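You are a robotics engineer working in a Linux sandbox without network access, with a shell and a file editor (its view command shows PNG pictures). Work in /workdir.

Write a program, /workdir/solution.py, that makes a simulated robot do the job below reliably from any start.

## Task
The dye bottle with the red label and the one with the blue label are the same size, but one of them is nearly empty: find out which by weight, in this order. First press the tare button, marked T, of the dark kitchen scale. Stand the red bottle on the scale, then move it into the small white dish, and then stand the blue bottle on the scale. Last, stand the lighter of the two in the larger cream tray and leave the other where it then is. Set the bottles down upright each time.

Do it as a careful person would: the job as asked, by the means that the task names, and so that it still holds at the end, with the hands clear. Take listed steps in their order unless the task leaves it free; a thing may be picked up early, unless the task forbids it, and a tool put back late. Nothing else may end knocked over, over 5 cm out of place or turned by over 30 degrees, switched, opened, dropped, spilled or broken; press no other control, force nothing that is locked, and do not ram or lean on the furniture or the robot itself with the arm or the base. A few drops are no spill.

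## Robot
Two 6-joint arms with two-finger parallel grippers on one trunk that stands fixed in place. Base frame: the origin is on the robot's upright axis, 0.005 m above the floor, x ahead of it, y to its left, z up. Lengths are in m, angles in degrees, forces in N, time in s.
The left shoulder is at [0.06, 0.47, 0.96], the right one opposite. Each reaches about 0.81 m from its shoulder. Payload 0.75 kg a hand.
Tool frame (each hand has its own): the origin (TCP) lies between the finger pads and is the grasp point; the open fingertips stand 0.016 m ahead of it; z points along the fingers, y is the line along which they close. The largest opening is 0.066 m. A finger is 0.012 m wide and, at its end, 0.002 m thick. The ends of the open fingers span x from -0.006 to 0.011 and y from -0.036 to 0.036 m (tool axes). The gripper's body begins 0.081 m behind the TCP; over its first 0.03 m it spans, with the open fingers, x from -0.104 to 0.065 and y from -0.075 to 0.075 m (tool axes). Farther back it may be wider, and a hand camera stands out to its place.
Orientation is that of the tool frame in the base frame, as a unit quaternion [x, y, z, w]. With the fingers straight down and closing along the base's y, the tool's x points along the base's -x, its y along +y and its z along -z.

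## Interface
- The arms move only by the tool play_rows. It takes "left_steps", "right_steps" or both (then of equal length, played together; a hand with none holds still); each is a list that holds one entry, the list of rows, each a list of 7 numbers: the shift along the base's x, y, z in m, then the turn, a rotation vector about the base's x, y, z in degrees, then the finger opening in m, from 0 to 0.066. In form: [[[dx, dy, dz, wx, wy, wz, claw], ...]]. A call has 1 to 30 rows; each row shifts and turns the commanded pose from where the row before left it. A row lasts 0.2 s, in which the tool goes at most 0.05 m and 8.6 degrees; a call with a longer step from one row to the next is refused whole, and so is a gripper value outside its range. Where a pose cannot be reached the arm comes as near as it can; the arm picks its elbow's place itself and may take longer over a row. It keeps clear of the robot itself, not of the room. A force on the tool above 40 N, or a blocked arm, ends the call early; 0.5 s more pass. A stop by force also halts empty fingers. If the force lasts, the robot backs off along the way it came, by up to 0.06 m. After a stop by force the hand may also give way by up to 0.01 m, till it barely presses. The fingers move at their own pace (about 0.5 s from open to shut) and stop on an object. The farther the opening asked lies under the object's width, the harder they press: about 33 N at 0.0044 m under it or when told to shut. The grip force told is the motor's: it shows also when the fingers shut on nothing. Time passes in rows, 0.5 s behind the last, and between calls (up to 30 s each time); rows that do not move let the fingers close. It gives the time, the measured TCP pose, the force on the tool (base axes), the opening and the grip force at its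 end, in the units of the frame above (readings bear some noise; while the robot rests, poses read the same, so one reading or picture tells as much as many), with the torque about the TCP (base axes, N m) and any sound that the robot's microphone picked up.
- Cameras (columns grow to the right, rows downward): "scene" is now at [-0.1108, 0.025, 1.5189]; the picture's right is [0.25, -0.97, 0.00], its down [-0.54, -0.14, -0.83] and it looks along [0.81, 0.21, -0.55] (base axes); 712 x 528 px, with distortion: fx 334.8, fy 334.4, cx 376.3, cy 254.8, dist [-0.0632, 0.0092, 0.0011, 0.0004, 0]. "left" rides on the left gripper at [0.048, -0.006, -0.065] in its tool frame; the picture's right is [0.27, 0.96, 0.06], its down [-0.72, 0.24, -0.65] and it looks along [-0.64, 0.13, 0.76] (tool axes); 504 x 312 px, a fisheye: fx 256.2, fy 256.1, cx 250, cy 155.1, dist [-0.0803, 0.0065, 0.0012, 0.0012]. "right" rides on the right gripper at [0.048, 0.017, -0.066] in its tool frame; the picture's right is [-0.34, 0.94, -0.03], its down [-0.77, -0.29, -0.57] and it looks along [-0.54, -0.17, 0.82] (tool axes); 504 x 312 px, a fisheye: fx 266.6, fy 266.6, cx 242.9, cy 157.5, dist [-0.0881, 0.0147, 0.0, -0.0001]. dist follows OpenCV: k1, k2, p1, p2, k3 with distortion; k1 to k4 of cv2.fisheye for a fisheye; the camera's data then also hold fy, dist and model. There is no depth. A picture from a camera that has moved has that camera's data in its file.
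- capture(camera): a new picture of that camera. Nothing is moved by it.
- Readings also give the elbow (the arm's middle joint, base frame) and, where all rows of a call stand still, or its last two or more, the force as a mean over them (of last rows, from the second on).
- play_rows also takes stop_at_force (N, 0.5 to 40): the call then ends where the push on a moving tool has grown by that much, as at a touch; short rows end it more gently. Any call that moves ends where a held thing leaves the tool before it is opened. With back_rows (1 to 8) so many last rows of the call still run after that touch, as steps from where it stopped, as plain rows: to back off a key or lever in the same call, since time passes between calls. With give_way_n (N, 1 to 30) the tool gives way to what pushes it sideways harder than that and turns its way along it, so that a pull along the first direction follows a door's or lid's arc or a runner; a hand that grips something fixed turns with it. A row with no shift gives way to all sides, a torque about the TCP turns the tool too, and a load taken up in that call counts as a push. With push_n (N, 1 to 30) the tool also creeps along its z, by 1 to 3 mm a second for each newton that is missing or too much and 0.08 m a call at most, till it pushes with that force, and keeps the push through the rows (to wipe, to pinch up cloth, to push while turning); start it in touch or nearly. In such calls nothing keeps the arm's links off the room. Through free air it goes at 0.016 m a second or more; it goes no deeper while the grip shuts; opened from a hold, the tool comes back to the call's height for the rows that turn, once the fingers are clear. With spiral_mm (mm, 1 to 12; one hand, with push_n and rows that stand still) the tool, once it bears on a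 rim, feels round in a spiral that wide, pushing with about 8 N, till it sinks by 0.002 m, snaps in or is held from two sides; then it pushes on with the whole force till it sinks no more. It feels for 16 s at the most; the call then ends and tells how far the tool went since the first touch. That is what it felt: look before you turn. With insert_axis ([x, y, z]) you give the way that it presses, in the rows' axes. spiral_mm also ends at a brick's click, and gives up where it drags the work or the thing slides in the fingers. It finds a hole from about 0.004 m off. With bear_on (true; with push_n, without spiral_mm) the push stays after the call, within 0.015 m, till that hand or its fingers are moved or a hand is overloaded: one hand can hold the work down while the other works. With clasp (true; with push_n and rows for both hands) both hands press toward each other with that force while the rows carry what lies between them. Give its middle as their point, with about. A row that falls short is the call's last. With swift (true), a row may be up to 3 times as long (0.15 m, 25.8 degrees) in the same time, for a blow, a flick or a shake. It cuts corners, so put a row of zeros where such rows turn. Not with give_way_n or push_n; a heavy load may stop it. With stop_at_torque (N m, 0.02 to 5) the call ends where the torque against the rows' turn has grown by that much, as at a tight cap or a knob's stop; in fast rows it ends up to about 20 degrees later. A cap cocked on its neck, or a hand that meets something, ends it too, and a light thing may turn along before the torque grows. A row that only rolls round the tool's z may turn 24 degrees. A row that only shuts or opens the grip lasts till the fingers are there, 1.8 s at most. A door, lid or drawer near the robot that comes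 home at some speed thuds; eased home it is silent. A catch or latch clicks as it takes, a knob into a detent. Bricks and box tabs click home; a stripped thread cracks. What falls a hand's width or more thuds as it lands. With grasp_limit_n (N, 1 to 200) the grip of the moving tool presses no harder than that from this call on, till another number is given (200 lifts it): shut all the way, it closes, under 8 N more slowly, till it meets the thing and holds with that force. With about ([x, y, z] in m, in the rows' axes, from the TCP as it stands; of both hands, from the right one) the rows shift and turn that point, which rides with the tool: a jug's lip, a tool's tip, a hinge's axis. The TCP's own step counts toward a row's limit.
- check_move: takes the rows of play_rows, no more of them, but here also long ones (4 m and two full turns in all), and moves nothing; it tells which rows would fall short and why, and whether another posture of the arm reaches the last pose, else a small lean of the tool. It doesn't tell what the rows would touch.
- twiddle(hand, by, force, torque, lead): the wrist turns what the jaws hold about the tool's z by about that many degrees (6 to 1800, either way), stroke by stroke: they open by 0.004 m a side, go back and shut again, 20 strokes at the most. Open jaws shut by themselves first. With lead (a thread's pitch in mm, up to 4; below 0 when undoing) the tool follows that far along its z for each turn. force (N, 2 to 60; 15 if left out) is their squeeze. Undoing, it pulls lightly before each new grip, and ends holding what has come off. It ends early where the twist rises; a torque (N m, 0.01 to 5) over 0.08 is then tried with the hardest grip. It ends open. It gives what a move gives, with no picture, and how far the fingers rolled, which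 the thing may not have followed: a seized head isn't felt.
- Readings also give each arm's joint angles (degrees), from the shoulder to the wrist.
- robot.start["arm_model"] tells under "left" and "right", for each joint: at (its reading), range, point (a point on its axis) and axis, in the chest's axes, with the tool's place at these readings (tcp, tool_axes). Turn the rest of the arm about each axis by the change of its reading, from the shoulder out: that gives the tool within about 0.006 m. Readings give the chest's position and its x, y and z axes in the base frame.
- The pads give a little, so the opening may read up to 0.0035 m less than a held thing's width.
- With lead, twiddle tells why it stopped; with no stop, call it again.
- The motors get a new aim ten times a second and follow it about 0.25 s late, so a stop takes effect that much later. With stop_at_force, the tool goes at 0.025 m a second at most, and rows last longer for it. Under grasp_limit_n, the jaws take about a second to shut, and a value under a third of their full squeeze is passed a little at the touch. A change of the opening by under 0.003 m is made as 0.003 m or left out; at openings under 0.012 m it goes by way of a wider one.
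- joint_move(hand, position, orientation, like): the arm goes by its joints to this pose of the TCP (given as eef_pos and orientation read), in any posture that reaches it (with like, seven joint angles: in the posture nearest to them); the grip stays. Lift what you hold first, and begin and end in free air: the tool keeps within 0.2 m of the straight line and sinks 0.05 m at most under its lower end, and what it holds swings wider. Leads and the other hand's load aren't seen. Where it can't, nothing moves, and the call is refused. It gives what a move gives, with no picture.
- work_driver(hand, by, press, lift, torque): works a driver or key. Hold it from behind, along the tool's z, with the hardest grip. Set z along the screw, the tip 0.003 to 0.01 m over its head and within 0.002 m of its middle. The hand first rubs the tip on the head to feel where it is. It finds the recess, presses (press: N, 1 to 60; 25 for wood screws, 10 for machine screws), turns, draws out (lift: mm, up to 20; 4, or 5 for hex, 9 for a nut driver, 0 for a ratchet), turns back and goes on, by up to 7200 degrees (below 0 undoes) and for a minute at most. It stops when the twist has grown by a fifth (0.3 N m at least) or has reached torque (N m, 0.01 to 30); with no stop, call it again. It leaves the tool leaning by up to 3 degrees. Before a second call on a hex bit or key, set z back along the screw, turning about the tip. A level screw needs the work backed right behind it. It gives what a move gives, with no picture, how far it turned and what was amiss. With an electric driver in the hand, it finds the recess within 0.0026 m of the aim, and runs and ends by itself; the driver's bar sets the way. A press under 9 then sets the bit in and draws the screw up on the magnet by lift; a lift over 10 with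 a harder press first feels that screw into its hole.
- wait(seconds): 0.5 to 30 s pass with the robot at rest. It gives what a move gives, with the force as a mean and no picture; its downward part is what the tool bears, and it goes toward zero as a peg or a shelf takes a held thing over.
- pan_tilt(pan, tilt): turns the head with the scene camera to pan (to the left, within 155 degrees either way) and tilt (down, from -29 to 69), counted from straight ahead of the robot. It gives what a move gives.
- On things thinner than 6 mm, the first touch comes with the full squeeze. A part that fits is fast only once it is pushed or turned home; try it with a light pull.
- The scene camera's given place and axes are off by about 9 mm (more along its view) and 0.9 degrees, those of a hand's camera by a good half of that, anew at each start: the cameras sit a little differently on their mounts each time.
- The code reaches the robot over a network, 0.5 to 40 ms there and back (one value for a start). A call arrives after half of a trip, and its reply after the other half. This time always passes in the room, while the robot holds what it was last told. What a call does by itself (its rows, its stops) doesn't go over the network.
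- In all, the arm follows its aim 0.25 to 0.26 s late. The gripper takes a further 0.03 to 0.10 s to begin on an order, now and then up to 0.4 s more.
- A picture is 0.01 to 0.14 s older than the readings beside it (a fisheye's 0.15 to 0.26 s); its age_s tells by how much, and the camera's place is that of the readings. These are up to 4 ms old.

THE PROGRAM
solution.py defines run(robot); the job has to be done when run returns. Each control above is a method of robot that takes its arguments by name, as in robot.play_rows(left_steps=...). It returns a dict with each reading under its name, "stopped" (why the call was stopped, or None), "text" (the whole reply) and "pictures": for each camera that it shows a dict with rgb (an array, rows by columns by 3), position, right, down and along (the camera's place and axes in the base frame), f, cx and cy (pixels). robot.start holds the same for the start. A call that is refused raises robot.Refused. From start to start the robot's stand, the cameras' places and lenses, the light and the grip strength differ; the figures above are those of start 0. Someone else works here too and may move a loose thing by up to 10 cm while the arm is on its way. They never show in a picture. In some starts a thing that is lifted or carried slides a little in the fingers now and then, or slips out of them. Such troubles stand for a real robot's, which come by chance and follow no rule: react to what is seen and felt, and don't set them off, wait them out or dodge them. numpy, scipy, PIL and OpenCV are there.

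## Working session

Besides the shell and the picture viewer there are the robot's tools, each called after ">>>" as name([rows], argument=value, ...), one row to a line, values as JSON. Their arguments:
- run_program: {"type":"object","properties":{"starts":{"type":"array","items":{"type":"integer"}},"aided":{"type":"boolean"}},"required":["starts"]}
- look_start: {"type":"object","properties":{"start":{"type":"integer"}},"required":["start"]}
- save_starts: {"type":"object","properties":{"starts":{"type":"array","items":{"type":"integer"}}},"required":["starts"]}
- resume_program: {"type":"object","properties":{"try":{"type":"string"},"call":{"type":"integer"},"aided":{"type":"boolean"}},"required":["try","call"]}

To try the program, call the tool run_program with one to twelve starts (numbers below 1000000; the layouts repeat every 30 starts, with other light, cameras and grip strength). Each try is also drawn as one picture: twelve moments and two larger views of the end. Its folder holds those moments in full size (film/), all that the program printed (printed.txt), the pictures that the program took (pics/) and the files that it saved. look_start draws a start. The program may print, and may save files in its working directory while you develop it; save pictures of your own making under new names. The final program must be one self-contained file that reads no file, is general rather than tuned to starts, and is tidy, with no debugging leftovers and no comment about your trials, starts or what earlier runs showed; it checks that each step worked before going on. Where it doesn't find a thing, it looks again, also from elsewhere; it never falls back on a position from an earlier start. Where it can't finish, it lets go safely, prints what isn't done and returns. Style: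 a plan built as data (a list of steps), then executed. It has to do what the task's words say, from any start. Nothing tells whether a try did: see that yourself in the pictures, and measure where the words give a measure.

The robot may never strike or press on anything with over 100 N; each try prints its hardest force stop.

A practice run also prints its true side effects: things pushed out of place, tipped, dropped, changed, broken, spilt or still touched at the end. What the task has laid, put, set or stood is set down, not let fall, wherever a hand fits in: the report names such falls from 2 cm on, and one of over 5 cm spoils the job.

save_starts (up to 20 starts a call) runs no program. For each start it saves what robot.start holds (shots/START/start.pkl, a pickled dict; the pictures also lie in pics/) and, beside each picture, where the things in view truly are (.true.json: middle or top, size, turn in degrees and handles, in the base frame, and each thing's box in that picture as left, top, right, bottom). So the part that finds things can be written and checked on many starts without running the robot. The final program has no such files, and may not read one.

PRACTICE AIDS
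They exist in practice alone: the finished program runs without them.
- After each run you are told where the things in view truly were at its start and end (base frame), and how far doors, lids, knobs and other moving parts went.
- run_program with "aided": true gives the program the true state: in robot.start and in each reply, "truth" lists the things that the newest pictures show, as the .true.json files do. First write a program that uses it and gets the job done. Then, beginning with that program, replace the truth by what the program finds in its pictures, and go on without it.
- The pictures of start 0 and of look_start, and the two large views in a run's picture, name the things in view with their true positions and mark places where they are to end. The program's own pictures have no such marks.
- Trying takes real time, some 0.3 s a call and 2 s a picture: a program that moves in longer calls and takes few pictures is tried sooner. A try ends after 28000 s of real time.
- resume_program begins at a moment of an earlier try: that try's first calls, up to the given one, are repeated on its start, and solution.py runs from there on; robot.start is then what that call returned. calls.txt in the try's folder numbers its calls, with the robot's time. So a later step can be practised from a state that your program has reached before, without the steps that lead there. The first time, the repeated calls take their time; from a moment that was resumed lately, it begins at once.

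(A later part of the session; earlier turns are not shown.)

```bash
cd /workdir && cat src/g_job.py
```

```text
# --------------------------------------------------------------------------------------- the robot

class Body:
    """Moves the arms and takes the pictures."""

    def __init__(self, robot):
        self.robot = robot
        self.arms = {name: Arm(name, robot.start) for name in ("left", "right")}
        self.world = World(list(self.arms.values()))
        self.planner = Planner(self.world)
        self.views = {}
        self.fresh = set()
        self.heard = ""
        for name, arm in self.arms.items():
            if name in robot.start["pictures"]:
                self.world.see_fingers(View(name, robot.start["pictures"][name], arm))

    def follow(self, arm, path, step=0.03, rest=0, restarts=6):
        """Go through these postures, at most one step a row, then stand still for some rows."""
        trail = dense([arm.q, *path])
        rows = arm.rows(path, step) + [[0.0] * 6 + [arm.claw]] * rest
        self.fresh = set()
        for first in range(0, len(rows), 30):
            try:
                reply = self.robot.play_rows(**{arm.name + "_steps": [rows[first:first + 30]]})
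            except self.robot.Refused as refusal:
                arm.resync()
                raise Failed(f"a move was refused: {refusal}") from refusal
            for each in self.arms.values():
                each.read(reply)
            self.heard += str(reply.get("heard", ""))
            short = "out of reach" in reply["text"]
            debug("   go", arm.name, len(rows), (arm.pos - arm.pose(path[-1])[0]) * 1000 if len(path) else "", arm.force, arm.width, reply["stopped"] or "", "SHORT" * short, reply.get("heard", ""))  #DEV
            if reply["stopped"] or short:
                arm.resync()
            if self.world.held and arm.claw == 0 and arm.width < 1.3 * CAP_RADIUS:
                self.let_fall(arm)
                raise Failed("the bottle slipped out of the fingers")
            if reply["stopped"]:
                if not (restarts and "force" in reply["stopped"] and arm.feels_only_friction()):
                    raise Failed(f"the {arm.name} arm was stopped: {reply['stopped']}")
                passed = 1 + np.argmin(norm(trail - arm.q, axis=1))
                self.follow(arm, trail[passed:] or trail[-1:], 0.8 * step, rest, restarts - 1)
            if reply["stopped"] or short:
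                break

    def bring(self, arm, path):
        """Carry a bottle along a path in short legs, each of which makes up for the drift of the one before."""
        for first in range(0, len(path), 3):
            self.follow(arm, path[first:first + 3], 0.022, rest=int(first + 3 >= len(path)))

    def let_fall(self, arm):
        """Note that the hand no longer carries its bottle."""
        for name in list(self.world.held):
            self.world.ride(name, arm)
            del self.world.held[name]

    def settle(self, arm, q, lever=(0, 0, 0), weights=1):
        """Correct the soft arm until this point of the tool is where the posture has it."""
        for _ in range(5):
            miss = norm(arm.miss(q, np.array(lever)) * weights)
            if miss < 0.002:
                return
            self.follow(arm, [q], 0.015)
        if miss > 0.008:
            raise Failed(f"the {arm.name} arm doesn't get where it should")

    def travel(self, arm, q):
        """Take the empty hand to a posture, with the other arm out of the way."""
        self.park(*(other for other in self.arms.values() if other is not arm))
        self.follow(arm, self.planner.route(arm, q), rest=1)

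    def park(self, *arms):
        for arm in arms:
            if norm(arm.q - arm.parked()) > 0.2:
                self.follow(arm, self.planner.route(arm, arm.parked()))

    def withdraw(self, arm):
        """Open the fingers and take them up and back."""
        arm.claw = OPEN
        self.let_fall(arm)
        self.follow(arm, [], rest=3)
        self.follow(arm, [arm.joints(arm.pos + way_back(arm.rot) * distance, arm.rot) for distance in (0.035, 0.075)],
                    0.02, rest=1)

    def look(self, camera, *wanted):
        """Take a picture and give the things that it shows. Bottles are always sought."""
        picture = self.robot.capture(camera=camera)["pictures"][camera]
        self.views[camera] = View(camera, picture, self.arms.get(camera))
        seen = self.world.observe(self.views[camera], {*wanted, *BOTTLES})
        report(self, camera, seen, wanted)  #DEV
        self.fresh |= seen
        return seen

    def turn_head(self, pan, tilt):
        self.robot.pan_tilt(pan=float(pan), tilt=float(np.clip(tilt, 0, 65)))
        self.world.belief.loosen(("scene", "mount"), World.HEAD / 3)

    def viewpoints(self, name):
        """Bring one camera after another to where it may see a thing, and give its name."""
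        world = self.world
        yield "scene"
        self.park(*self.arms.values())
        yield "scene"
        if "scale" in world.found:
            place = world.place(name) if name in world.found else world.middle()
            sight = place - self.views["scene"].pos
            self.turn_head(heading(sight) / DEGREE, np.arcsin(-unit(sight)[2]) / DEGREE)
            yield "scene"
            for height, aside in ((0.22, 0), (0.27, 0.09), (0.27, -0.09)):
                for way in self.planner.vantages(place * LEVEL + [0, aside, world.belief.table], height)[:3]:
                    self.travel(way.arm, way.path[0])
                    yield way.arm.name
            self.park(*self.arms.values())
        for pan, tilt in ((-40, 40), (40, 40), (0, 25), (0, 45)):
            self.turn_head(pan, tilt)
            yield "scene"

    def find(self, *names):
        """Look, also from elsewhere, until each of these things has been seen anew."""
        missing = set(names) - self.fresh
        for name in names:
            cameras = self.viewpoints(name)
            while name in missing:
                camera = next(cameras, None)
                if camera is None:
                    raise Failed(f"can't find the {name}" + " bottle" * (name in BOTTLES))
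                missing -= self.look(camera, *FLATS)

    def calibrate(self, arm):
        """Let a hand's camera see its own fingertips, once. If no picture shows them whole, the best one serves."""
        world, views = self.world, []
        if arm.name in world.calibrated:
            return
        for way in self.planner.backdrops(arm, self.views["scene"])[:16:2]:
            self.travel(arm, way.path[0])
            self.look(arm.name, *FLATS)
            if arm.name in world.calibrated:
                return
            views.append(self.views[arm.name])
        for share, view in itertools.product((0.7, 0.6), views):
            world.see_fingers(view, share)
        if arm.name not in world.calibrated:
            raise Failed(f"the {arm.name} camera doesn't see its fingers")

    def inspect(self, name):
        """Have a close look at a thing with a hand's camera."""
        for way in self.planner.vantages(self.world.place(name) * LEVEL + UP * self.world.belief.table, 0.22)[:4]:
            self.calibrate(way.arm)
            self.travel(way.arm, way.path[0])
            if name in self.look(way.arm.name, *FLATS):
                return

    def approach(self, name, plan):
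        """Come up to a thing in stages, looking at each one and planning anew. Gives the way to finish."""
        way, stage = plan(), 0
        if way.cost == np.inf:
            self.inspect(name)
            way = plan()
        for _ in range(10):
            if way.cost == np.inf:
                raise Failed(f"there is no clear way to the {name}" + " bottle" * (name in BOTTLES))
            arm = way.arm
            debug("  way", name, arm.name, round(way.cost, 1), way.path[-1] / DEGREE, "pitch", np.arcsin(-arm.pose(way.path[-1])[1][2, 2]) // DEGREE)  #DEV
            if arm.name not in self.world.calibrated:
                self.calibrate(arm)
                way = plan()
                continue
            if stage:
                self.follow(arm, [way.path[1]], 0.02, rest=1)
            else:
                self.travel(arm, way.path[0])
            seen = name in self.look(arm.name, name)
            if not seen:
                self.find(name)
            way = plan()
            there = way.arm is arm and norm(arm.pose(way.path[stage])[0] - arm.pos) < (0.012 if stage else 0.025)
            there = there and abs(way.path[stage] - arm.q).max() < 20 * DEGREE
            if there and stage:
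                return way
            if there and not seen:
                self.inspect(name)
                way = plan()
            stage = int(there and seen)
        raise Failed(f"the hand doesn't come to rest at the {name}" + " bottle" * (name in BOTTLES))


# ----------------------------------------------------------------------------------------- the job

class Job(Body):
    """The steps of the job. Each checks its own outcome and raises Failed if that is amiss."""

    def __init__(self, robot):
        super().__init__(robot)
        self.grams = {}
        self.homes = {}

    def survey(self):
        self.park(*self.arms.values())
        self.find("scale", "red", "blue", "tray")
        self.inspect("scale")

    def stand_up(self):
        """Stand a bottle that lies, or that bears on the scale, on the bare table."""
        for name in ("red", "blue"):
            for _ in range(4):
                self.find(name)
                if self.world.upright(name) and not self.world.bears_on_scale(name):
                    break
                self.move(name, lambda: self.planner.free_spots(name))
            else:
                raise Failed(f"the {name} bottle doesn't stand on the table")

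    def tare(self):
        self.find("scale")
        _, arm, path = self.approach("scale", self.planner.press)
        touch, rot = arm.pose(path[-1])
        arm.claw = 0
        self.follow(arm, [], rest=3)
        self.settle(arm, arm.joints(touch + UP * 0.008, rot))
        self.heard, blocked = "", 0
        while blocked < 0.012 and arm.pos[2] > touch[2] - 0.01:
            clicked, height = "click" in self.heard, arm.pos[2] - 0.003
            self.follow(arm, [arm.sunk(np.r_[touch[:2], height - 0.002 * clicked], rot)], 0.01)
            blocked = max(blocked + arm.pos[2] - height, 0)
            debug("   press", (arm.pos - touch) * 1000, round(blocked * 1000))  #DEV
            if clicked:
                break
        self.follow(arm, [path[1]], 0.02)
        arm.claw = OPEN
        self.follow(arm, [path[0]], 0.02, rest=2)
        if "click" not in self.heard or abs(self.display()) > 1:
            raise Failed("the tare button didn't take")

    def display(self):
        """Read the scale with a hand's camera, until two pictures agree."""
        world, readings = self.world, []

        def cameras():
            yield from [arm.name for arm in self.arms.values() if norm(arm.pos - world.place("scale")) < 0.3]
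            for height in (0.15, 0.11, 0.19):
                self.find("scale")
                for way in self.planner.vantages(carry(world.frame("scale"), DISPLAY), height)[:2]:
                    self.travel(way.arm, way.path[0])
                    yield way.arm.name

        for camera in cameras():
            for _ in range(3):
                if "scale" not in self.look(camera, "scale"):
                    break
                world.mask(self.views[camera], "scale")
                grams = read_display(self.views[camera], world.frame("scale"))
                if grams is None:
                    break
                if readings and abs(grams - readings[-1]) <= 1:
                    return grams
                readings.append(grams)
                self.robot.wait(seconds=0.5)
        raise Failed("can't read the scale")

    def weigh(self, name):
        self.stand(name, "scale")
        if any(self.world.bears_on_scale(other) for other in self.world.bottles() - {name}):
            raise Failed("another bottle is on the scale")
        self.grams[name] = self.display()
        if self.grams[name] < 5:
            raise Failed(f"the scale doesn't show the {name} bottle's weight")
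        print(f"The {name} bottle weighs {self.grams[name]} g.")

    def stand(self, name, target):
        """Stand a bottle on a flat thing, with a stop on the way if one grip can't take it there."""
        world, planner = self.world, self.planner
        for _ in range(5):
            self.find(name, target)
            if self.homes.get(name) == target and world.stands_in(name, target):
                return
            if not world.upright(name):
                self.inspect(name)
            _, stop = planner.journey(name, target)
            if stop is None:
                best = planner.leaving_room(name, target)
                self.move(name, lambda: planner.spots_on(target, best), target)
                self.homes[name] = target
            else:
                self.move(name, lambda: [(0, stop)] + [(3, spot) for spot in stop + ring(0.008, 0, 6)])
        raise Failed(f"the {name} bottle doesn't stay on the {target}")

    def stand_lighter(self, target):
        self.stand(min(self.grams, key=self.grams.get), target)

    def move(self, name, spots, *targets):
        """Take a bottle by its cap, stand it on one of the spots, which go with the targets, and look at it."""
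        if self.world.lies(name) and self.planner.pick(name, spots()).cost == np.inf:
            arm = self.turn_round(name)
        else:
            arm = self.pick(name, spots)
            self.put(arm, name, spots, *targets)
        if not {name, *targets} <= self.look("scene", *FLATS):
            self.look(arm.name, *targets)
        self.find(name)

    def pick(self, name, spots):
        planner = self.planner
        _, arm, path = self.approach(name, lambda: planner.pick(name, spots()))
        if arm.claw != planner.opening(name):
            arm.claw = planner.opening(name)
            self.follow(arm, [], rest=1)
        self.grasp(arm, path[-1], name, CAP_RADIUS)
        self.follow(arm, planner.lift(arm, arm.q, name, self.world.held[name]).path, 0.015, rest=1)
        return arm

    def turn_round(self, name):
        """Bring the cap of a bottle that lies within reach."""
        world = self.world
        _, arm, path = self.approach(name, lambda: self.planner.turn_round(name))
        self.grasp(arm, path[2], name, BODY_RADIUS)
        cap, axis = world.held[name]
        underside = cap + axis * LABEL_MIDDLE - UP @ world.tool(arm)[1] * BODY_RADIUS
        self.bring(arm, path[3:])
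        self.settle(arm, path[-1], underside)
        self.lower(arm, path[-1], underside)
        self.withdraw(arm)
        return arm

    def grasp(self, arm, q, name, radius):
        """Go to this posture and shut the fingers on the bottle, which has this radius there."""
        world = self.world
        self.settle(arm, q)
        grip = world.grip(name, world.tool(arm))
        arm.claw = 0
        self.follow(arm, [], rest=4)
        report(self, "shut", {name}, ())  #DEV
        if abs(arm.width - 2 * radius) > 0.009:
            raise Failed(f"the fingers missed the {name} bottle")
        if world.upright(name):
            world.trodden.append(world.point_on(name, FOOT))
        self.homes.pop(name, None)
        world.held[name] = grip[0] * [1, 0, 1], grip[1]

    def put(self, arm, name, spots, *targets):
        """Carry the held bottle until it is seen right over a spot, set it down and let go."""
        world, planner = self.world, self.planner
        seen, asides = set(), []
        for _ in range(18):
            seen |= self.watch(arm, name, *targets)
            cap, axis = grip = world.held[name]
            way = planner.put(arm, arm.q, name, grip, spots())
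            if way.cost == np.inf:
                raise Failed(f"there is no clear way to set the {name} bottle down")
            hover, foot = way.path[-1], cap + axis * FOOT
            miss = max(norm(arm.miss(hover, point) * LEVEL) for point in (cap, foot))
            debug("  put", name, targets, "seen" if seen.issuperset(targets) else "UNSEEN", round(way.cost, 1), "miss", round(miss * 1000), cap * 1000, axis / DEGREE)  #DEV
            if miss < 0.02 and len(asides) < 3 and not seen.issuperset(targets):
                asides.append(self.step_aside(arm, name, asides))
                continue
            self.bring(arm, way.path)
            self.settle(arm, hover, foot, (0.7, 0.7, 0.4))
            if miss > 0.09:
                seen = set()
            elif miss < 0.007:
                if self.lower(arm, hover, foot):
                    self.withdraw(arm)
                    return
                self.follow(arm, [hover], 0.015, rest=1)
                for target in targets:
                    world.belief.loosen(target, World.FLAT / 3)
                asides.append(self.step_aside(arm, name, asides[-1:]))
        raise Failed(f"the {name} bottle doesn't come to rest over its place")

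    def watch(self, arm, name, *targets):
        """See how the held bottle now sits in the fingers. Gives the things that the cameras show."""
        world = self.world
        world.ride(name, arm)
        shown = self.look(arm.name, *targets) | self.look("scene", *FLATS)
        if name in shown:
            world.held[name] = world.grip(name, world.tool(arm))
        return shown

    def step_aside(self, arm, name, tried):
        """Carry the held bottle to a new place nearby, so that the cameras see what was below it. Gives that place."""
        spots = [(cost, spot) for cost, spot in self.planner.spots_around(self.world.point_on(name, FOOT))
                 if all(norm((spot - place)[:2]) > 0.07 for place in tried)]
        self.bring(arm, self.planner.put(arm, arm.q, name, self.world.held[name], spots).path)
        return arm.pos

    def lower(self, arm, hover, foot):
        """Go down in small steps until the bottle's foot bears, and say whether that is at the right height."""
        world = self.world
        pos, rot = arm.pose(hover)
        floor = world.belief.table + FLOOR.get(world.under(carry(world.tool(arm), foot)), 0)
        lags = []
        for _ in range(20):
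            goal = arm.pos[2] - 0.004
            self.follow(arm, [arm.sunk(np.r_[pos[:2], goal], rot)], 0.008)
            lags.append(arm.pos[2] - goal)
            height = carry(world.tool(arm), foot)[2] - floor
            debug("   lower", round(height * 1000, 1), round(lags[-1] * 1000, 1), str(((arm.pos - pos)[:2] * 1000).round().astype(int).tolist()).replace(" ", ""))  #DEV
            if height < -0.006 or height < 0.009 and sum(lags[-3:]) > 0.004 + 0.6 * height:
                return True
            if sum(lags[-4:]) > 0.013 and (height < 0.019 or len(lags) > 6):
                break
        return False

    def finish(self):
        """Clear the hands and see that both bottles still stand where they belong."""
        self.park(*self.arms.values())
        lighter = min(self.grams, key=self.grams.get)
        for name, target in {"red": "dish", "blue": "scale", lighter: "tray"}.items():
            self.stand(name, target)
        self.park(*self.arms.values())

    def unload(self, arm, name):
        """Set a held bottle down where it came from or on the bare table; failing that, on what is below it."""
        world = self.world
        world.ride(name, arm)
        free = self.planner.free_spots(name)
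        back = [(0, spot) for spot in world.trodden[-1:]]
        for spots in (free + back, free, back):
            with contextlib.suppress(Failed):
                if name in world.held:
                    self.put(arm, name, spots.copy)
        with contextlib.suppress(Failed):
            if name in world.held:
                cap, axis = world.held[name]
                self.lower(arm, arm.q, cap + axis * FOOT)

    def recover(self):
        """After a mishap: set down what is held, take the hands out of the way and look at everything anew."""
        for arm in self.arms.values():
            for name in list(self.world.held) if arm.claw == 0 else []:
                self.unload(arm, name)
            with contextlib.suppress(Failed):
                if arm.claw < OPEN or self.planner.gap(arm, arm.q) < 0.03:
                    self.withdraw(arm)
        with contextlib.suppress(Failed):
            self.park(*self.arms.values())
        self.world.forget()
        self.fresh = set()
        with contextlib.suppress(Failed):
            self.survey()
        with contextlib.suppress(Failed):
            self.park(*self.arms.values())


PLAN = [
    ("find the things", Job.survey),
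    ("have both bottles upright and the scale empty", Job.stand_up),
    ("press the tare button", Job.tare),
    ("stand the red bottle on the scale and read its weight", Job.weigh, "red"),
    ("move the red bottle into the dish", Job.stand, "red", "dish"),
    ("stand the blue bottle on the scale and read its weight", Job.weigh, "blue"),
    ("stand the lighter bottle in the tray", Job.stand_lighter, "tray"),
    ("clear the hands and check the outcome", Job.finish),
]
ATTEMPTS = 5


def run(robot):
    job = Job(robot)
    for number, (title, action, *arguments) in enumerate(PLAN):
        debug("STEP", title)  #DEV
        for _ in range(ATTEMPTS):
            try:
                action(job, *arguments)
                break
            except (Failed, robot.Refused) as trouble:
                print(f"Trouble with '{title}': {trouble}.")
                debug("TROUBLE", trouble)  #DEV
                job.recover()
        else:
            print("Not done: " + "; ".join(step[0] for step in PLAN[number:]) + ".")
            return
    print("Done.")
```

>>> run_program(starts=[241,244,247,250,253,255,258,261,263,266], aided=false)

```text
start 241: the program ran to its end; ended at 201 s after 151 calls; force stops 0; side effects: none; picture: runs/029_start241/film.png
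truly, at the start (base frame, m): kitchen scale tare button middle [0.315, -0.188, 0.933], slid to -0.0 (shut 0.0, open 0.002); dye bottle middle [0.328, -0.448, 0.977], turned 93.0 degrees; kitchen scale pan top [0.371, -0.291, 0.932], turned -179.0 degrees; gem dish top [0.417, -0.479, 0.917], turned 99.0 degrees; dye bottle middle [0.54, -0.226, 0.977], turned 89.0 degrees; finished work tray top [0.542, -0.348, 0.917], turned 96.0 degrees; dye bottle cap middle [0.328, -0.448, 1.035], turned 93.0 degrees; kitchen scale middle [0.371, -0.273, 0.923], turned -179.0 degrees; gem dish middle [0.417, -0.479, 0.923], turned 99.0 degrees; dye bottle cap middle [0.54, -0.226, 1.035], turned 89.0 degrees; finished work tray middle [0.542, -0.348, 0.923], turned 96.0 degrees; dye bottle cap middle [0.604, -0.527, 1.035], turned 83.0 degrees; dye bottle middle [0.604, -0.527, 0.977], turned 83.0 degrees
truly, at the end (base frame, m): kitchen scale tare button middle [0.315, -0.188, 0.933], slid to -0.0 (shut 0.0, open 0.002); dye bottle middle [0.544, -0.346, 0.981], turned 102.0 degrees; kitchen scale pan top [0.371, -0.291, 0.932], turned -179.0 degrees; gem dish top [0.417, -0.479, 0.917], turned 99.0 degrees; dye bottle middle [0.374, -0.289, 0.995], turned 92.0 degrees; finished work tray top [0.542, -0.348, 0.917], turned 96.0 degrees; gem dish middle [0.417, -0.479, 0.923], turned 99.0 degrees; dye bottle cap middle [0.604, -0.527, 1.035], turned 83.0 degrees; dye bottle cap middle [0.374, -0.289, 1.053], turned 92.0 degrees; dye bottle cap middle [0.544, -0.346, 1.039], turned 102.0 degrees; dye bottle middle [0.604, -0.527, 0.977], turned 83.0 degrees
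truly, parts that move: kitchen scale tare button slides from 0 (shut) to 2 (open) mm: -0 at the start, -0 to 2 on the way, -0 at the end
The red bottle weighs 71 g.
The blue bottle weighs 196 g.
Done.

start 244: the program ran to its end; ended at 165 s after 145 calls; force stops 1, the hardest at 40 N; side effects: none; picture: runs/029_start244/film.png
truly, at the start (base frame, m): kitchen scale tare button middle [0.33, 0.141, 0.923], slid to -0.0 (shut 0.0, open 0.002); dye bottle middle [0.548, -0.016, 0.966], turned 151.0 degrees; kitchen scale pan top [0.445, 0.115, 0.922], turned -130.0 degrees; gem dish top [0.626, 0.033, 0.907], turned 135.0 degrees; dye bottle middle [0.489, 0.278, 0.966], turned 146.0 degrees; finished work tray top [0.597, 0.227, 0.907], turned 151.0 degrees; dye bottle cap middle [0.489, 0.278, 1.024], turned 146.0 degrees; dye bottle cap middle [0.548, -0.016, 1.024], turned 151.0 degrees; kitchen scale middle [0.431, 0.127, 0.913], turned -130.0 degrees; finished work tray middle [0.597, 0.227, 0.913], turned 151.0 degrees; gem dish middle [0.626, 0.033, 0.913], turned 135.0 degrees
truly, at the end (base frame, m): kitchen scale tare button middle [0.33, 0.141, 0.923], slid to -0.0 (shut 0.0, open 0.002); dye bottle middle [0.594, 0.224, 0.97], turned 173.0 degrees; kitchen scale pan top [0.445, 0.115, 0.922], turned -130.0 degrees; gem dish top [0.626, 0.033, 0.907], turned 135.0 degrees; dye bottle middle [0.443, 0.115, 0.984], turned 127.0 degrees; finished work tray top [0.597, 0.227, 0.907], turned 151.0 degrees
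truly, parts that move: kitchen scale tare button slides from 0 (shut) to 2 (open) mm: -0 at the start, -0 to 2 on the way, -0 at the end
The red bottle weighs 71 g.
The blue bottle weighs 196 g.
Done.

start 247: the program ran to its end; ended at 169 s after 143 calls; force stops 0; side effects: none; picture: runs/029_start247/film.png
truly, at the start (base frame, m): kitchen scale tare button middle [0.366, -0.145, 0.923], slid to -0.0 (shut 0.0, open 0.002); dye bottle middle [0.397, -0.394, 0.967], turned 111.0 degrees; kitchen scale pan top [0.429, -0.244, 0.922], turned -175.0 degrees; gem dish top [0.511, -0.409, 0.907], turned 105.0 degrees; dye bottle middle [0.575, -0.15, 0.967], turned 78.0 degrees; finished work tray top [0.607, -0.263, 0.907], turned 91.0 degrees; dye bottle cap middle [0.397, -0.394, 1.025], turned 111.0 degrees; gem dish middle [0.511, -0.409, 0.913], turned 105.0 degrees; kitchen scale middle [0.428, -0.226, 0.913], turned -175.0 degrees; dye bottle cap middle [0.686, -0.439, 1.025], turned 93.0 degrees; dye bottle middle [0.686, -0.439, 0.967], turned 93.0 degrees; finished work tray middle [0.607, -0.263, 0.913], turned 91.0 degrees; dye bottle cap middle [0.575, -0.15, 1.025], turned 78.0 degrees
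truly, at the end (base frame, m): kitchen scale tare button middle [0.366, -0.145, 0.923], slid to -0.0 (shut 0.0, open 0.002); dye bottle middle [0.609, -0.263, 0.971], turned 119.0 degrees; kitchen scale pan top [0.429, -0.244, 0.922], turned -175.0 degrees; gem dish top [0.511, -0.409, 0.907], turned 105.0 degrees; dye bottle middle [0.431, -0.243, 0.985], turned 78.0 degrees; finished work tray top [0.607, -0.263, 0.907], turned 91.0 degrees; gem dish middle [0.511, -0.409, 0.913], turned 105.0 degrees; dye bottle cap middle [0.431, -0.243, 1.043], turned 78.0 degrees
truly, parts that move: kitchen scale tare button slides from 0 (shut) to 2 (open) mm: -0 at the start, -0 to 2 on the way, -0 at the end
The red bottle weighs 71 g.
The blue bottle weighs 196 g.
Done.

start 250: the program ran to its end; ended at 167 s after 146 calls; force stops 0; side effects: none; picture: runs/029_start250/film.png
truly, at the start (base frame, m): kitchen scale tare button middle [0.344, 0.178, 0.929], slid to -0.0 (shut 0.0, open 0.002); dye bottle middle [0.574, 0.031, 0.973], turned 126.0 degrees; kitchen scale pan top [0.46, 0.16, 0.928], turned -126.0 degrees; gem dish top [0.648, 0.112, 0.913], turned 143.0 degrees; dye bottle middle [0.488, 0.326, 0.973], turned 161.0 degrees; finished work tray top [0.607, 0.272, 0.913], turned 144.0 degrees; dye bottle cap middle [0.488, 0.326, 1.031], turned 161.0 degrees; kitchen scale middle [0.446, 0.171, 0.919], turned -126.0 degrees; finished work tray middle [0.607, 0.272, 0.919], turned 144.0 degrees; dye bottle cap middle [0.574, 0.031, 1.031], turned 126.0 degrees; gem dish middle [0.648, 0.112, 0.919], turned 143.0 degrees
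truly, at the end (base frame, m): kitchen scale tare button middle [0.344, 0.178, 0.929], slid to -0.0 (shut 0.0, open 0.002); dye bottle middle [0.609, 0.273, 0.977], turned 147.0 degrees; kitchen scale pan top [0.46, 0.16, 0.928], turned -126.0 degrees; gem dish top [0.648, 0.112, 0.913], turned 143.0 degrees; dye bottle middle [0.462, 0.16, 0.991], turned 142.0 degrees; finished work tray top [0.607, 0.272, 0.913], turned 144.0 degrees
truly, parts that move: kitchen scale tare button slides from 0 (shut) to 2 (open) mm: -0 at the start, -0 to 2 on the way, -0 at the end
The red bottle weighs 71 g.
The blue bottle weighs 196 g.
Done.

start 253: the program ran to its end; ended at 287 s after 163 calls; force stops 0; side effects: none; picture: runs/029_start253/film.png
truly, at the start (base frame, m): kitchen scale tare button middle [0.389, -0.015, 0.936], slid to -0.0 (shut 0.0, open 0.002); dye bottle middle [0.566, -0.196, 0.979], turned 121.0 degrees; kitchen scale pan top [0.497, -0.061, 0.935], turned -141.0 degrees; gem dish top [0.644, -0.151, 0.92], turned 140.0 degrees; dye bottle middle [0.574, 0.097, 0.979], turned 142.0 degrees; finished work tray top [0.65, 0.024, 0.92], turned 133.0 degrees; dye bottle cap middle [0.566, -0.196, 1.037], turned 121.0 degrees; kitchen scale middle [0.486, -0.047, 0.926], turned -141.0 degrees; dye bottle cap middle [0.574, 0.097, 1.037], turned 142.0 degrees; gem dish middle [0.644, -0.151, 0.926], turned 140.0 degrees; finished work tray middle [0.65, 0.024, 0.926], turned 133.0 degrees
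truly, at the end (base frame, m): kitchen scale tare button middle [0.389, -0.015, 0.936], slid to -0.0 (shut 0.0, open 0.002); dye bottle middle [0.643, 0.019, 0.983], turned 132.0 degrees; kitchen scale pan top [0.497, -0.061, 0.935], turned -141.0 degrees; gem dish top [0.644, -0.151, 0.92], turned 140.0 degrees; dye bottle middle [0.472, -0.08, 0.997], turned 125.0 degrees; finished work tray top [0.65, 0.024, 0.92], turned 133.0 degrees
truly, parts that move: kitchen scale tare button slides from 0 (shut) to 2 (open) mm: -0 at the start, -0 to 2 on the way, -0 at the end
The red bottle weighs 71 g.
The blue bottle weighs 196 g.
Done.

start 255: the program ran to its end; ended at 170 s after 150 calls; force stops 0; side effects: none; picture: runs/029_start255/film.png
truly, at the start (base frame, m): kitchen scale tare button middle [0.323, 0.098, 0.923], slid to -0.0 (shut 0.0, open 0.002); dye bottle middle [0.526, -0.057, 0.967], turned 145.0 degrees; kitchen scale pan top [0.437, 0.071, 0.922], turned -131.0 degrees; gem dish top [0.6, -0.004, 0.907], turned 131.0 degrees; dye bottle middle [0.474, 0.238, 0.967], turned 128.0 degrees; finished work tray top [0.576, 0.177, 0.907], turned 136.0 degrees; dye bottle cap middle [0.474, 0.238, 1.025], turned 128.0 degrees; dye bottle cap middle [0.526, -0.057, 1.025], turned 145.0 degrees; kitchen scale middle [0.424, 0.083, 0.913], turned -131.0 degrees; finished work tray middle [0.576, 0.177, 0.913], turned 136.0 degrees; gem dish middle [0.6, -0.004, 0.913], turned 131.0 degrees
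truly, at the end (base frame, m): kitchen scale tare button middle [0.323, 0.098, 0.923], slid to -0.0 (shut 0.0, open 0.002); dye bottle middle [0.577, 0.177, 0.971], turned 165.0 degrees; kitchen scale pan top [0.437, 0.071, 0.922], turned -131.0 degrees; gem dish top [0.6, -0.004, 0.907], turned 131.0 degrees; dye bottle middle [0.436, 0.071, 0.985], turned 111.0 degrees; finished work tray top [0.576, 0.177, 0.907], turned 136.0 degrees
truly, parts that move: kitchen scale tare button slides from 0 (shut) to 2 (open) mm: -0 at the start, -0 to 2 on the way, -0 at the end
The red bottle weighs 71 g.
The blue bottle weighs 196 g.
Done.

start 258: the program ran to its end; ended at 237 s after 184 calls; force stops 0; side effects: none; picture: runs/029_start258/film.png
truly, at the start (base frame, m): kitchen scale tare button middle [0.286, -0.186, 0.929], slid to -0.0 (shut 0.0, open 0.002); dye bottle middle [0.383, -0.4, 0.949], turned 96.0 degrees; kitchen scale pan top [0.34, -0.29, 0.928], turned 180.0 degrees; gem dish top [0.372, -0.467, 0.913], turned 70.0 degrees; dye bottle middle [0.493, -0.223, 0.973], turned 66.0 degrees; finished work tray top [0.514, -0.349, 0.913], turned 96.0 degrees; gem dish middle [0.372, -0.467, 0.919], turned 70.0 degrees; dye bottle cap middle [0.439, -0.41, 0.941], turned 96.0 degrees; kitchen scale middle [0.34, -0.272, 0.919], turned 180.0 degrees; dye bottle cap middle [0.493, -0.223, 1.031], turned 66.0 degrees; dye bottle cap middle [0.562, -0.526, 1.031], turned 84.0 degrees; finished work tray middle [0.514, -0.349, 0.919], turned 96.0 degrees; dye bottle middle [0.562, -0.526, 0.973], turned 84.0 degrees
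truly, at the end (base frame, m): kitchen scale tare button middle [0.286, -0.186, 0.929], slid to -0.0 (shut 0.0, open 0.002); dye bottle middle [0.516, -0.347, 0.977], turned 71.0 degrees; kitchen scale pan top [0.34, -0.29, 0.928], turned 180.0 degrees; gem dish top [0.372, -0.468, 0.913], turned 70.0 degrees; dye bottle middle [0.34, -0.289, 0.991], turned 69.0 degrees; finished work tray top [0.514, -0.349, 0.913], turned 96.0 degrees; dye bottle cap middle [0.562, -0.526, 1.031], turned 84.0 degrees; gem dish middle [0.372, -0.468, 0.919], turned 70.0 degrees; dye bottle cap middle [0.34, -0.289, 1.049], turned 69.0 degrees; dye bottle middle [0.562, -0.526, 0.973], turned 84.0 degrees; dye bottle cap middle [0.516, -0.347, 1.035], turned 71.0 degrees
truly, parts that move: kitchen scale tare button slides from 0 (shut) to 2 (open) mm: -0 at the start, -0 to 2 on the way, -0 at the end
The red bottle weighs 71 g.
The blue bottle weighs 196 g.
Done.

start 261: the program ran to its end; ended at 290 s after 182 calls; force stops 0; side effects: none; picture: runs/029_start261/film.png
truly, at the start (base frame, m): kitchen scale tare button middle [0.437, -0.011, 0.939], slid to -0.0 (shut 0.0, open 0.002); dye bottle middle [0.643, -0.175, 0.982], turned 127.0 degrees; kitchen scale pan top [0.547, -0.054, 0.938], turned -139.0 degrees; gem dish top [0.722, -0.12, 0.923], turned 125.0 degrees; dye bottle middle [0.601, 0.125, 0.982], turned 136.0 degrees; finished work tray top [0.688, 0.069, 0.923], turned 137.0 degrees; dye bottle cap middle [0.601, 0.125, 1.04], turned 136.0 degrees; kitchen scale middle [0.535, -0.04, 0.929], turned -139.0 degrees; dye bottle cap middle [0.643, -0.175, 1.04], turned 127.0 degrees
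truly, at the end (base frame, m): kitchen scale tare button middle [0.437, -0.011, 0.939], slid to -0.0 (shut 0.0, open 0.002); dye bottle middle [0.688, 0.067, 0.986], turned 164.0 degrees; kitchen scale pan top [0.547, -0.054, 0.938], turned -139.0 degrees; gem dish top [0.722, -0.12, 0.923], turned 125.0 degrees; dye bottle middle [0.589, -0.056, 1.0], turned 123.0 degrees; finished work tray top [0.688, 0.069, 0.923], turned 137.0 degrees
truly, parts that move: kitchen scale tare button slides from 0 (shut) to 2 (open) mm: -0 at the start, -0 to 2 on the way, -0 at the end
The red bottle weighs 71 g.
The blue bottle weighs 196 g.
Done.

start 263: the program ran to its end; ended at 188 s after 152 calls; force stops 1, the hardest at 40 N; side effects: none; picture: runs/029_start263/film.png
truly, at the start (base frame, m): kitchen scale tare button middle [0.363, 0.104, 0.922], slid to -0.0 (shut 0.0, open 0.002); dye bottle middle [0.549, -0.078, 0.966], turned 121.0 degrees; kitchen scale pan top [0.474, 0.065, 0.921], turned -137.0 degrees; gem dish top [0.641, -0.01, 0.906], turned 139.0 degrees; dye bottle middle [0.54, 0.234, 0.966], turned 136.0 degrees; finished work tray top [0.631, 0.154, 0.906], turned 124.0 degrees; dye bottle cap middle [0.54, 0.234, 1.024], turned 136.0 degrees; kitchen scale middle [0.462, 0.078, 0.912], turned -137.0 degrees; dye bottle cap middle [0.549, -0.078, 1.024], turned 121.0 degrees; finished work tray middle [0.631, 0.154, 0.912], turned 124.0 degrees; gem dish middle [0.641, -0.01, 0.912], turned 139.0 degrees
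truly, at the end (base frame, m): kitchen scale tare button middle [0.363, 0.104, 0.922], slid to -0.0 (shut 0.0, open 0.002); dye bottle middle [0.633, 0.151, 0.97], turned 141.0 degrees; kitchen scale pan top [0.474, 0.065, 0.921], turned -137.0 degrees; gem dish top [0.641, -0.01, 0.906], turned 139.0 degrees; dye bottle middle [0.474, 0.062, 0.984], turned 117.0 degrees; finished work tray top [0.631, 0.154, 0.906], turned 124.0 degrees
truly, parts that move: kitchen scale tare button slides from 0 (shut) to 2 (open) mm: -0 at the start, -0 to 2 on the way, -0 at the end
The red bottle weighs 71 g.
The blue bottle weighs 196 g.
Done.

start 266: the program ran to its end; ended at 204 s after 148 calls; force stops 0; side effects: none; picture: runs/029_start266/film.png
truly, at the start (base frame, m): kitchen scale tare button middle [0.352, 0.12, 0.929], slid to -0.0 (shut 0.0, open 0.002); dye bottle middle [0.52, -0.07, 0.973], turned 116.0 degrees; kitchen scale pan top [0.458, 0.069, 0.928], turned -143.0 degrees; gem dish top [0.6, -0.033, 0.913], turned 115.0 degrees; dye bottle middle [0.521, 0.222, 0.973], turned 113.0 degrees; finished work tray top [0.617, 0.153, 0.913], turned 143.0 degrees; dye bottle cap middle [0.521, 0.222, 1.031], turned 113.0 degrees; dye bottle cap middle [0.52, -0.07, 1.031], turned 116.0 degrees; kitchen scale middle [0.447, 0.083, 0.919], turned -143.0 degrees; finished work tray middle [0.617, 0.153, 0.919], turned 143.0 degrees; gem dish middle [0.6, -0.033, 0.919], turned 115.0 degrees
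truly, at the end (base frame, m): kitchen scale tare button middle [0.352, 0.12, 0.929], slid to -0.0 (shut 0.0, open 0.002); dye bottle middle [0.619, 0.153, 0.977], turned 120.0 degrees; kitchen scale pan top [0.458, 0.069, 0.928], turned -143.0 degrees; gem dish top [0.6, -0.033, 0.913], turned 115.0 degrees; dye bottle middle [0.439, 0.072, 0.991], turned 95.0 degrees; finished work tray top [0.617, 0.153, 0.913], turned 143.0 degrees
truly, parts that move: kitchen scale tare button slides from 0 (shut) to 2 (open) mm: -0 at the start, -0 to 2 on the way, -0 at the end
The red bottle weighs 71 g.
The blue bottle weighs 196 g.
Done.
```

View /workdir/runs/029_start261/film.png

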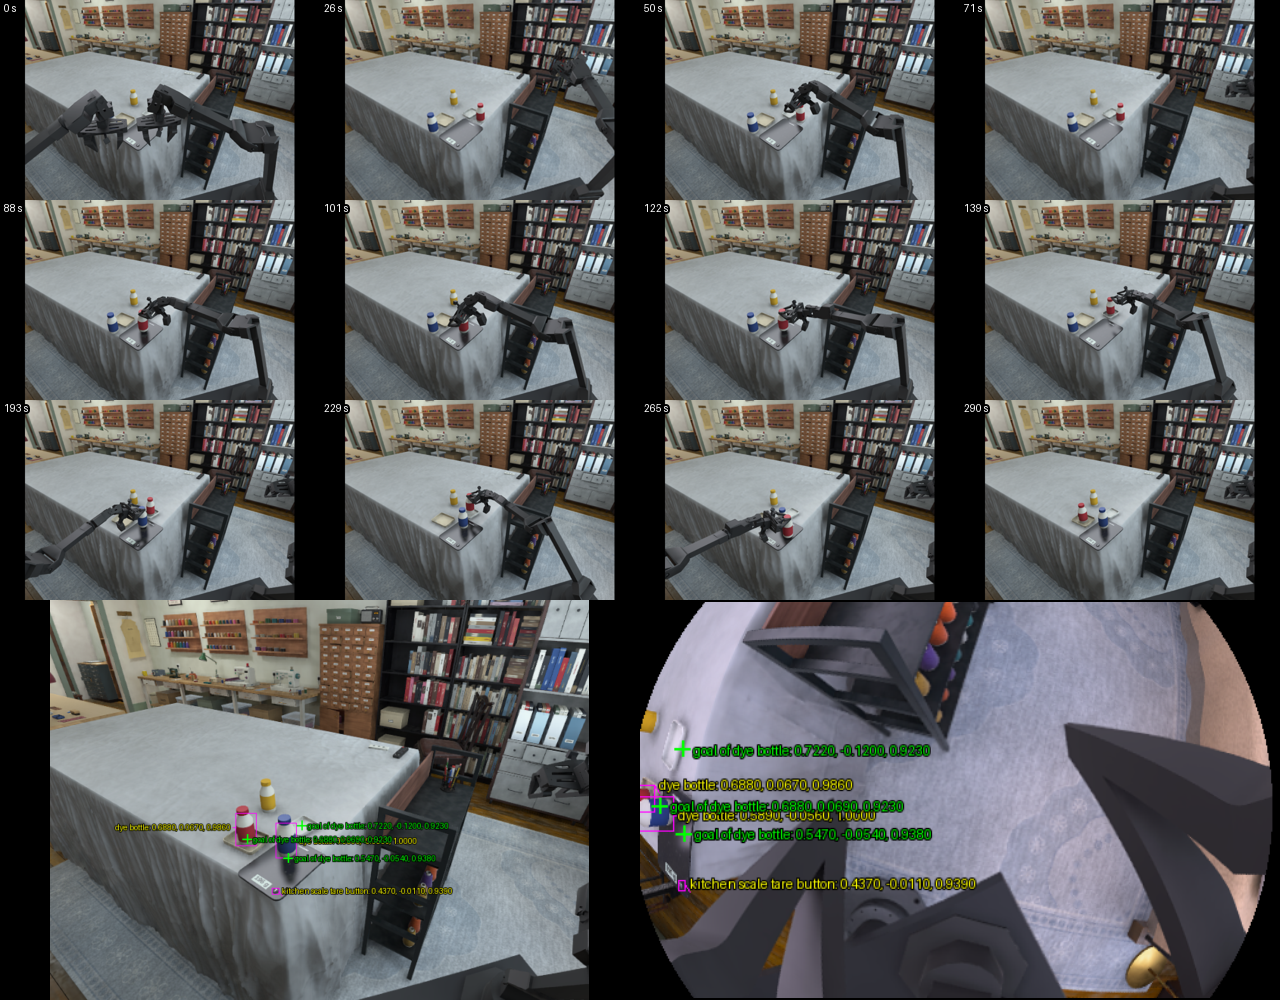

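View /workdir/runs/029_start258/film.png

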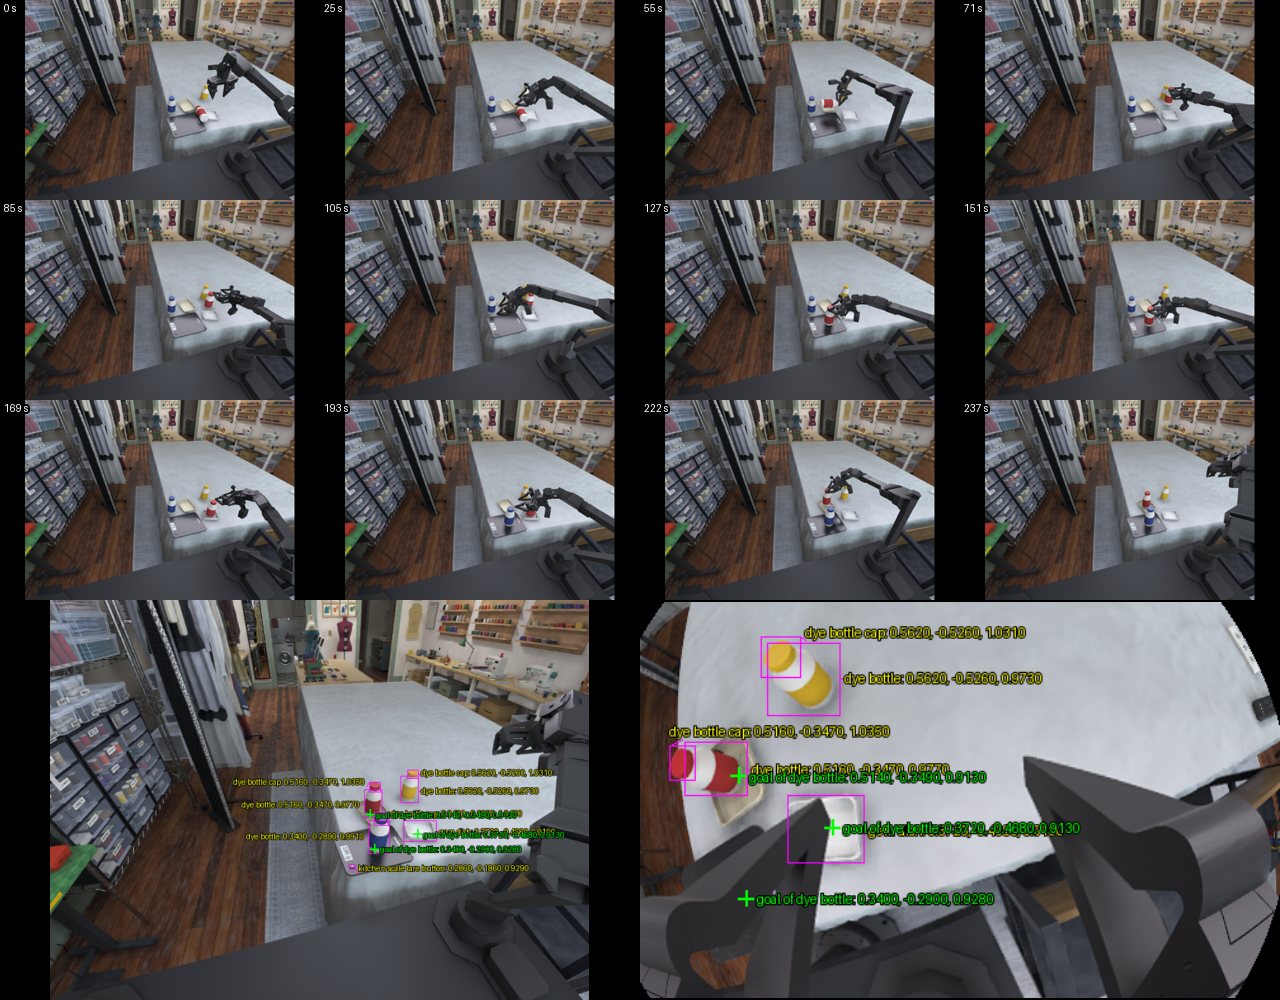

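```bash
cd /workdir && cp solution.py dev/final_v1.py && ls runs/029_start261 runs/029_start261/film
```

```text
runs/029_start261:
calls.txt
film
film.png
pics
printed.txt
solution.py

runs/029_start261/film:
00_0s.png
01_26s.png
02_50s.png
03_71s.png
04_88s.png
05_101s.png
06_122s.png
07_139s.png
08_193s.png
09_229s.png
10_265s.png
11_290s.png
```

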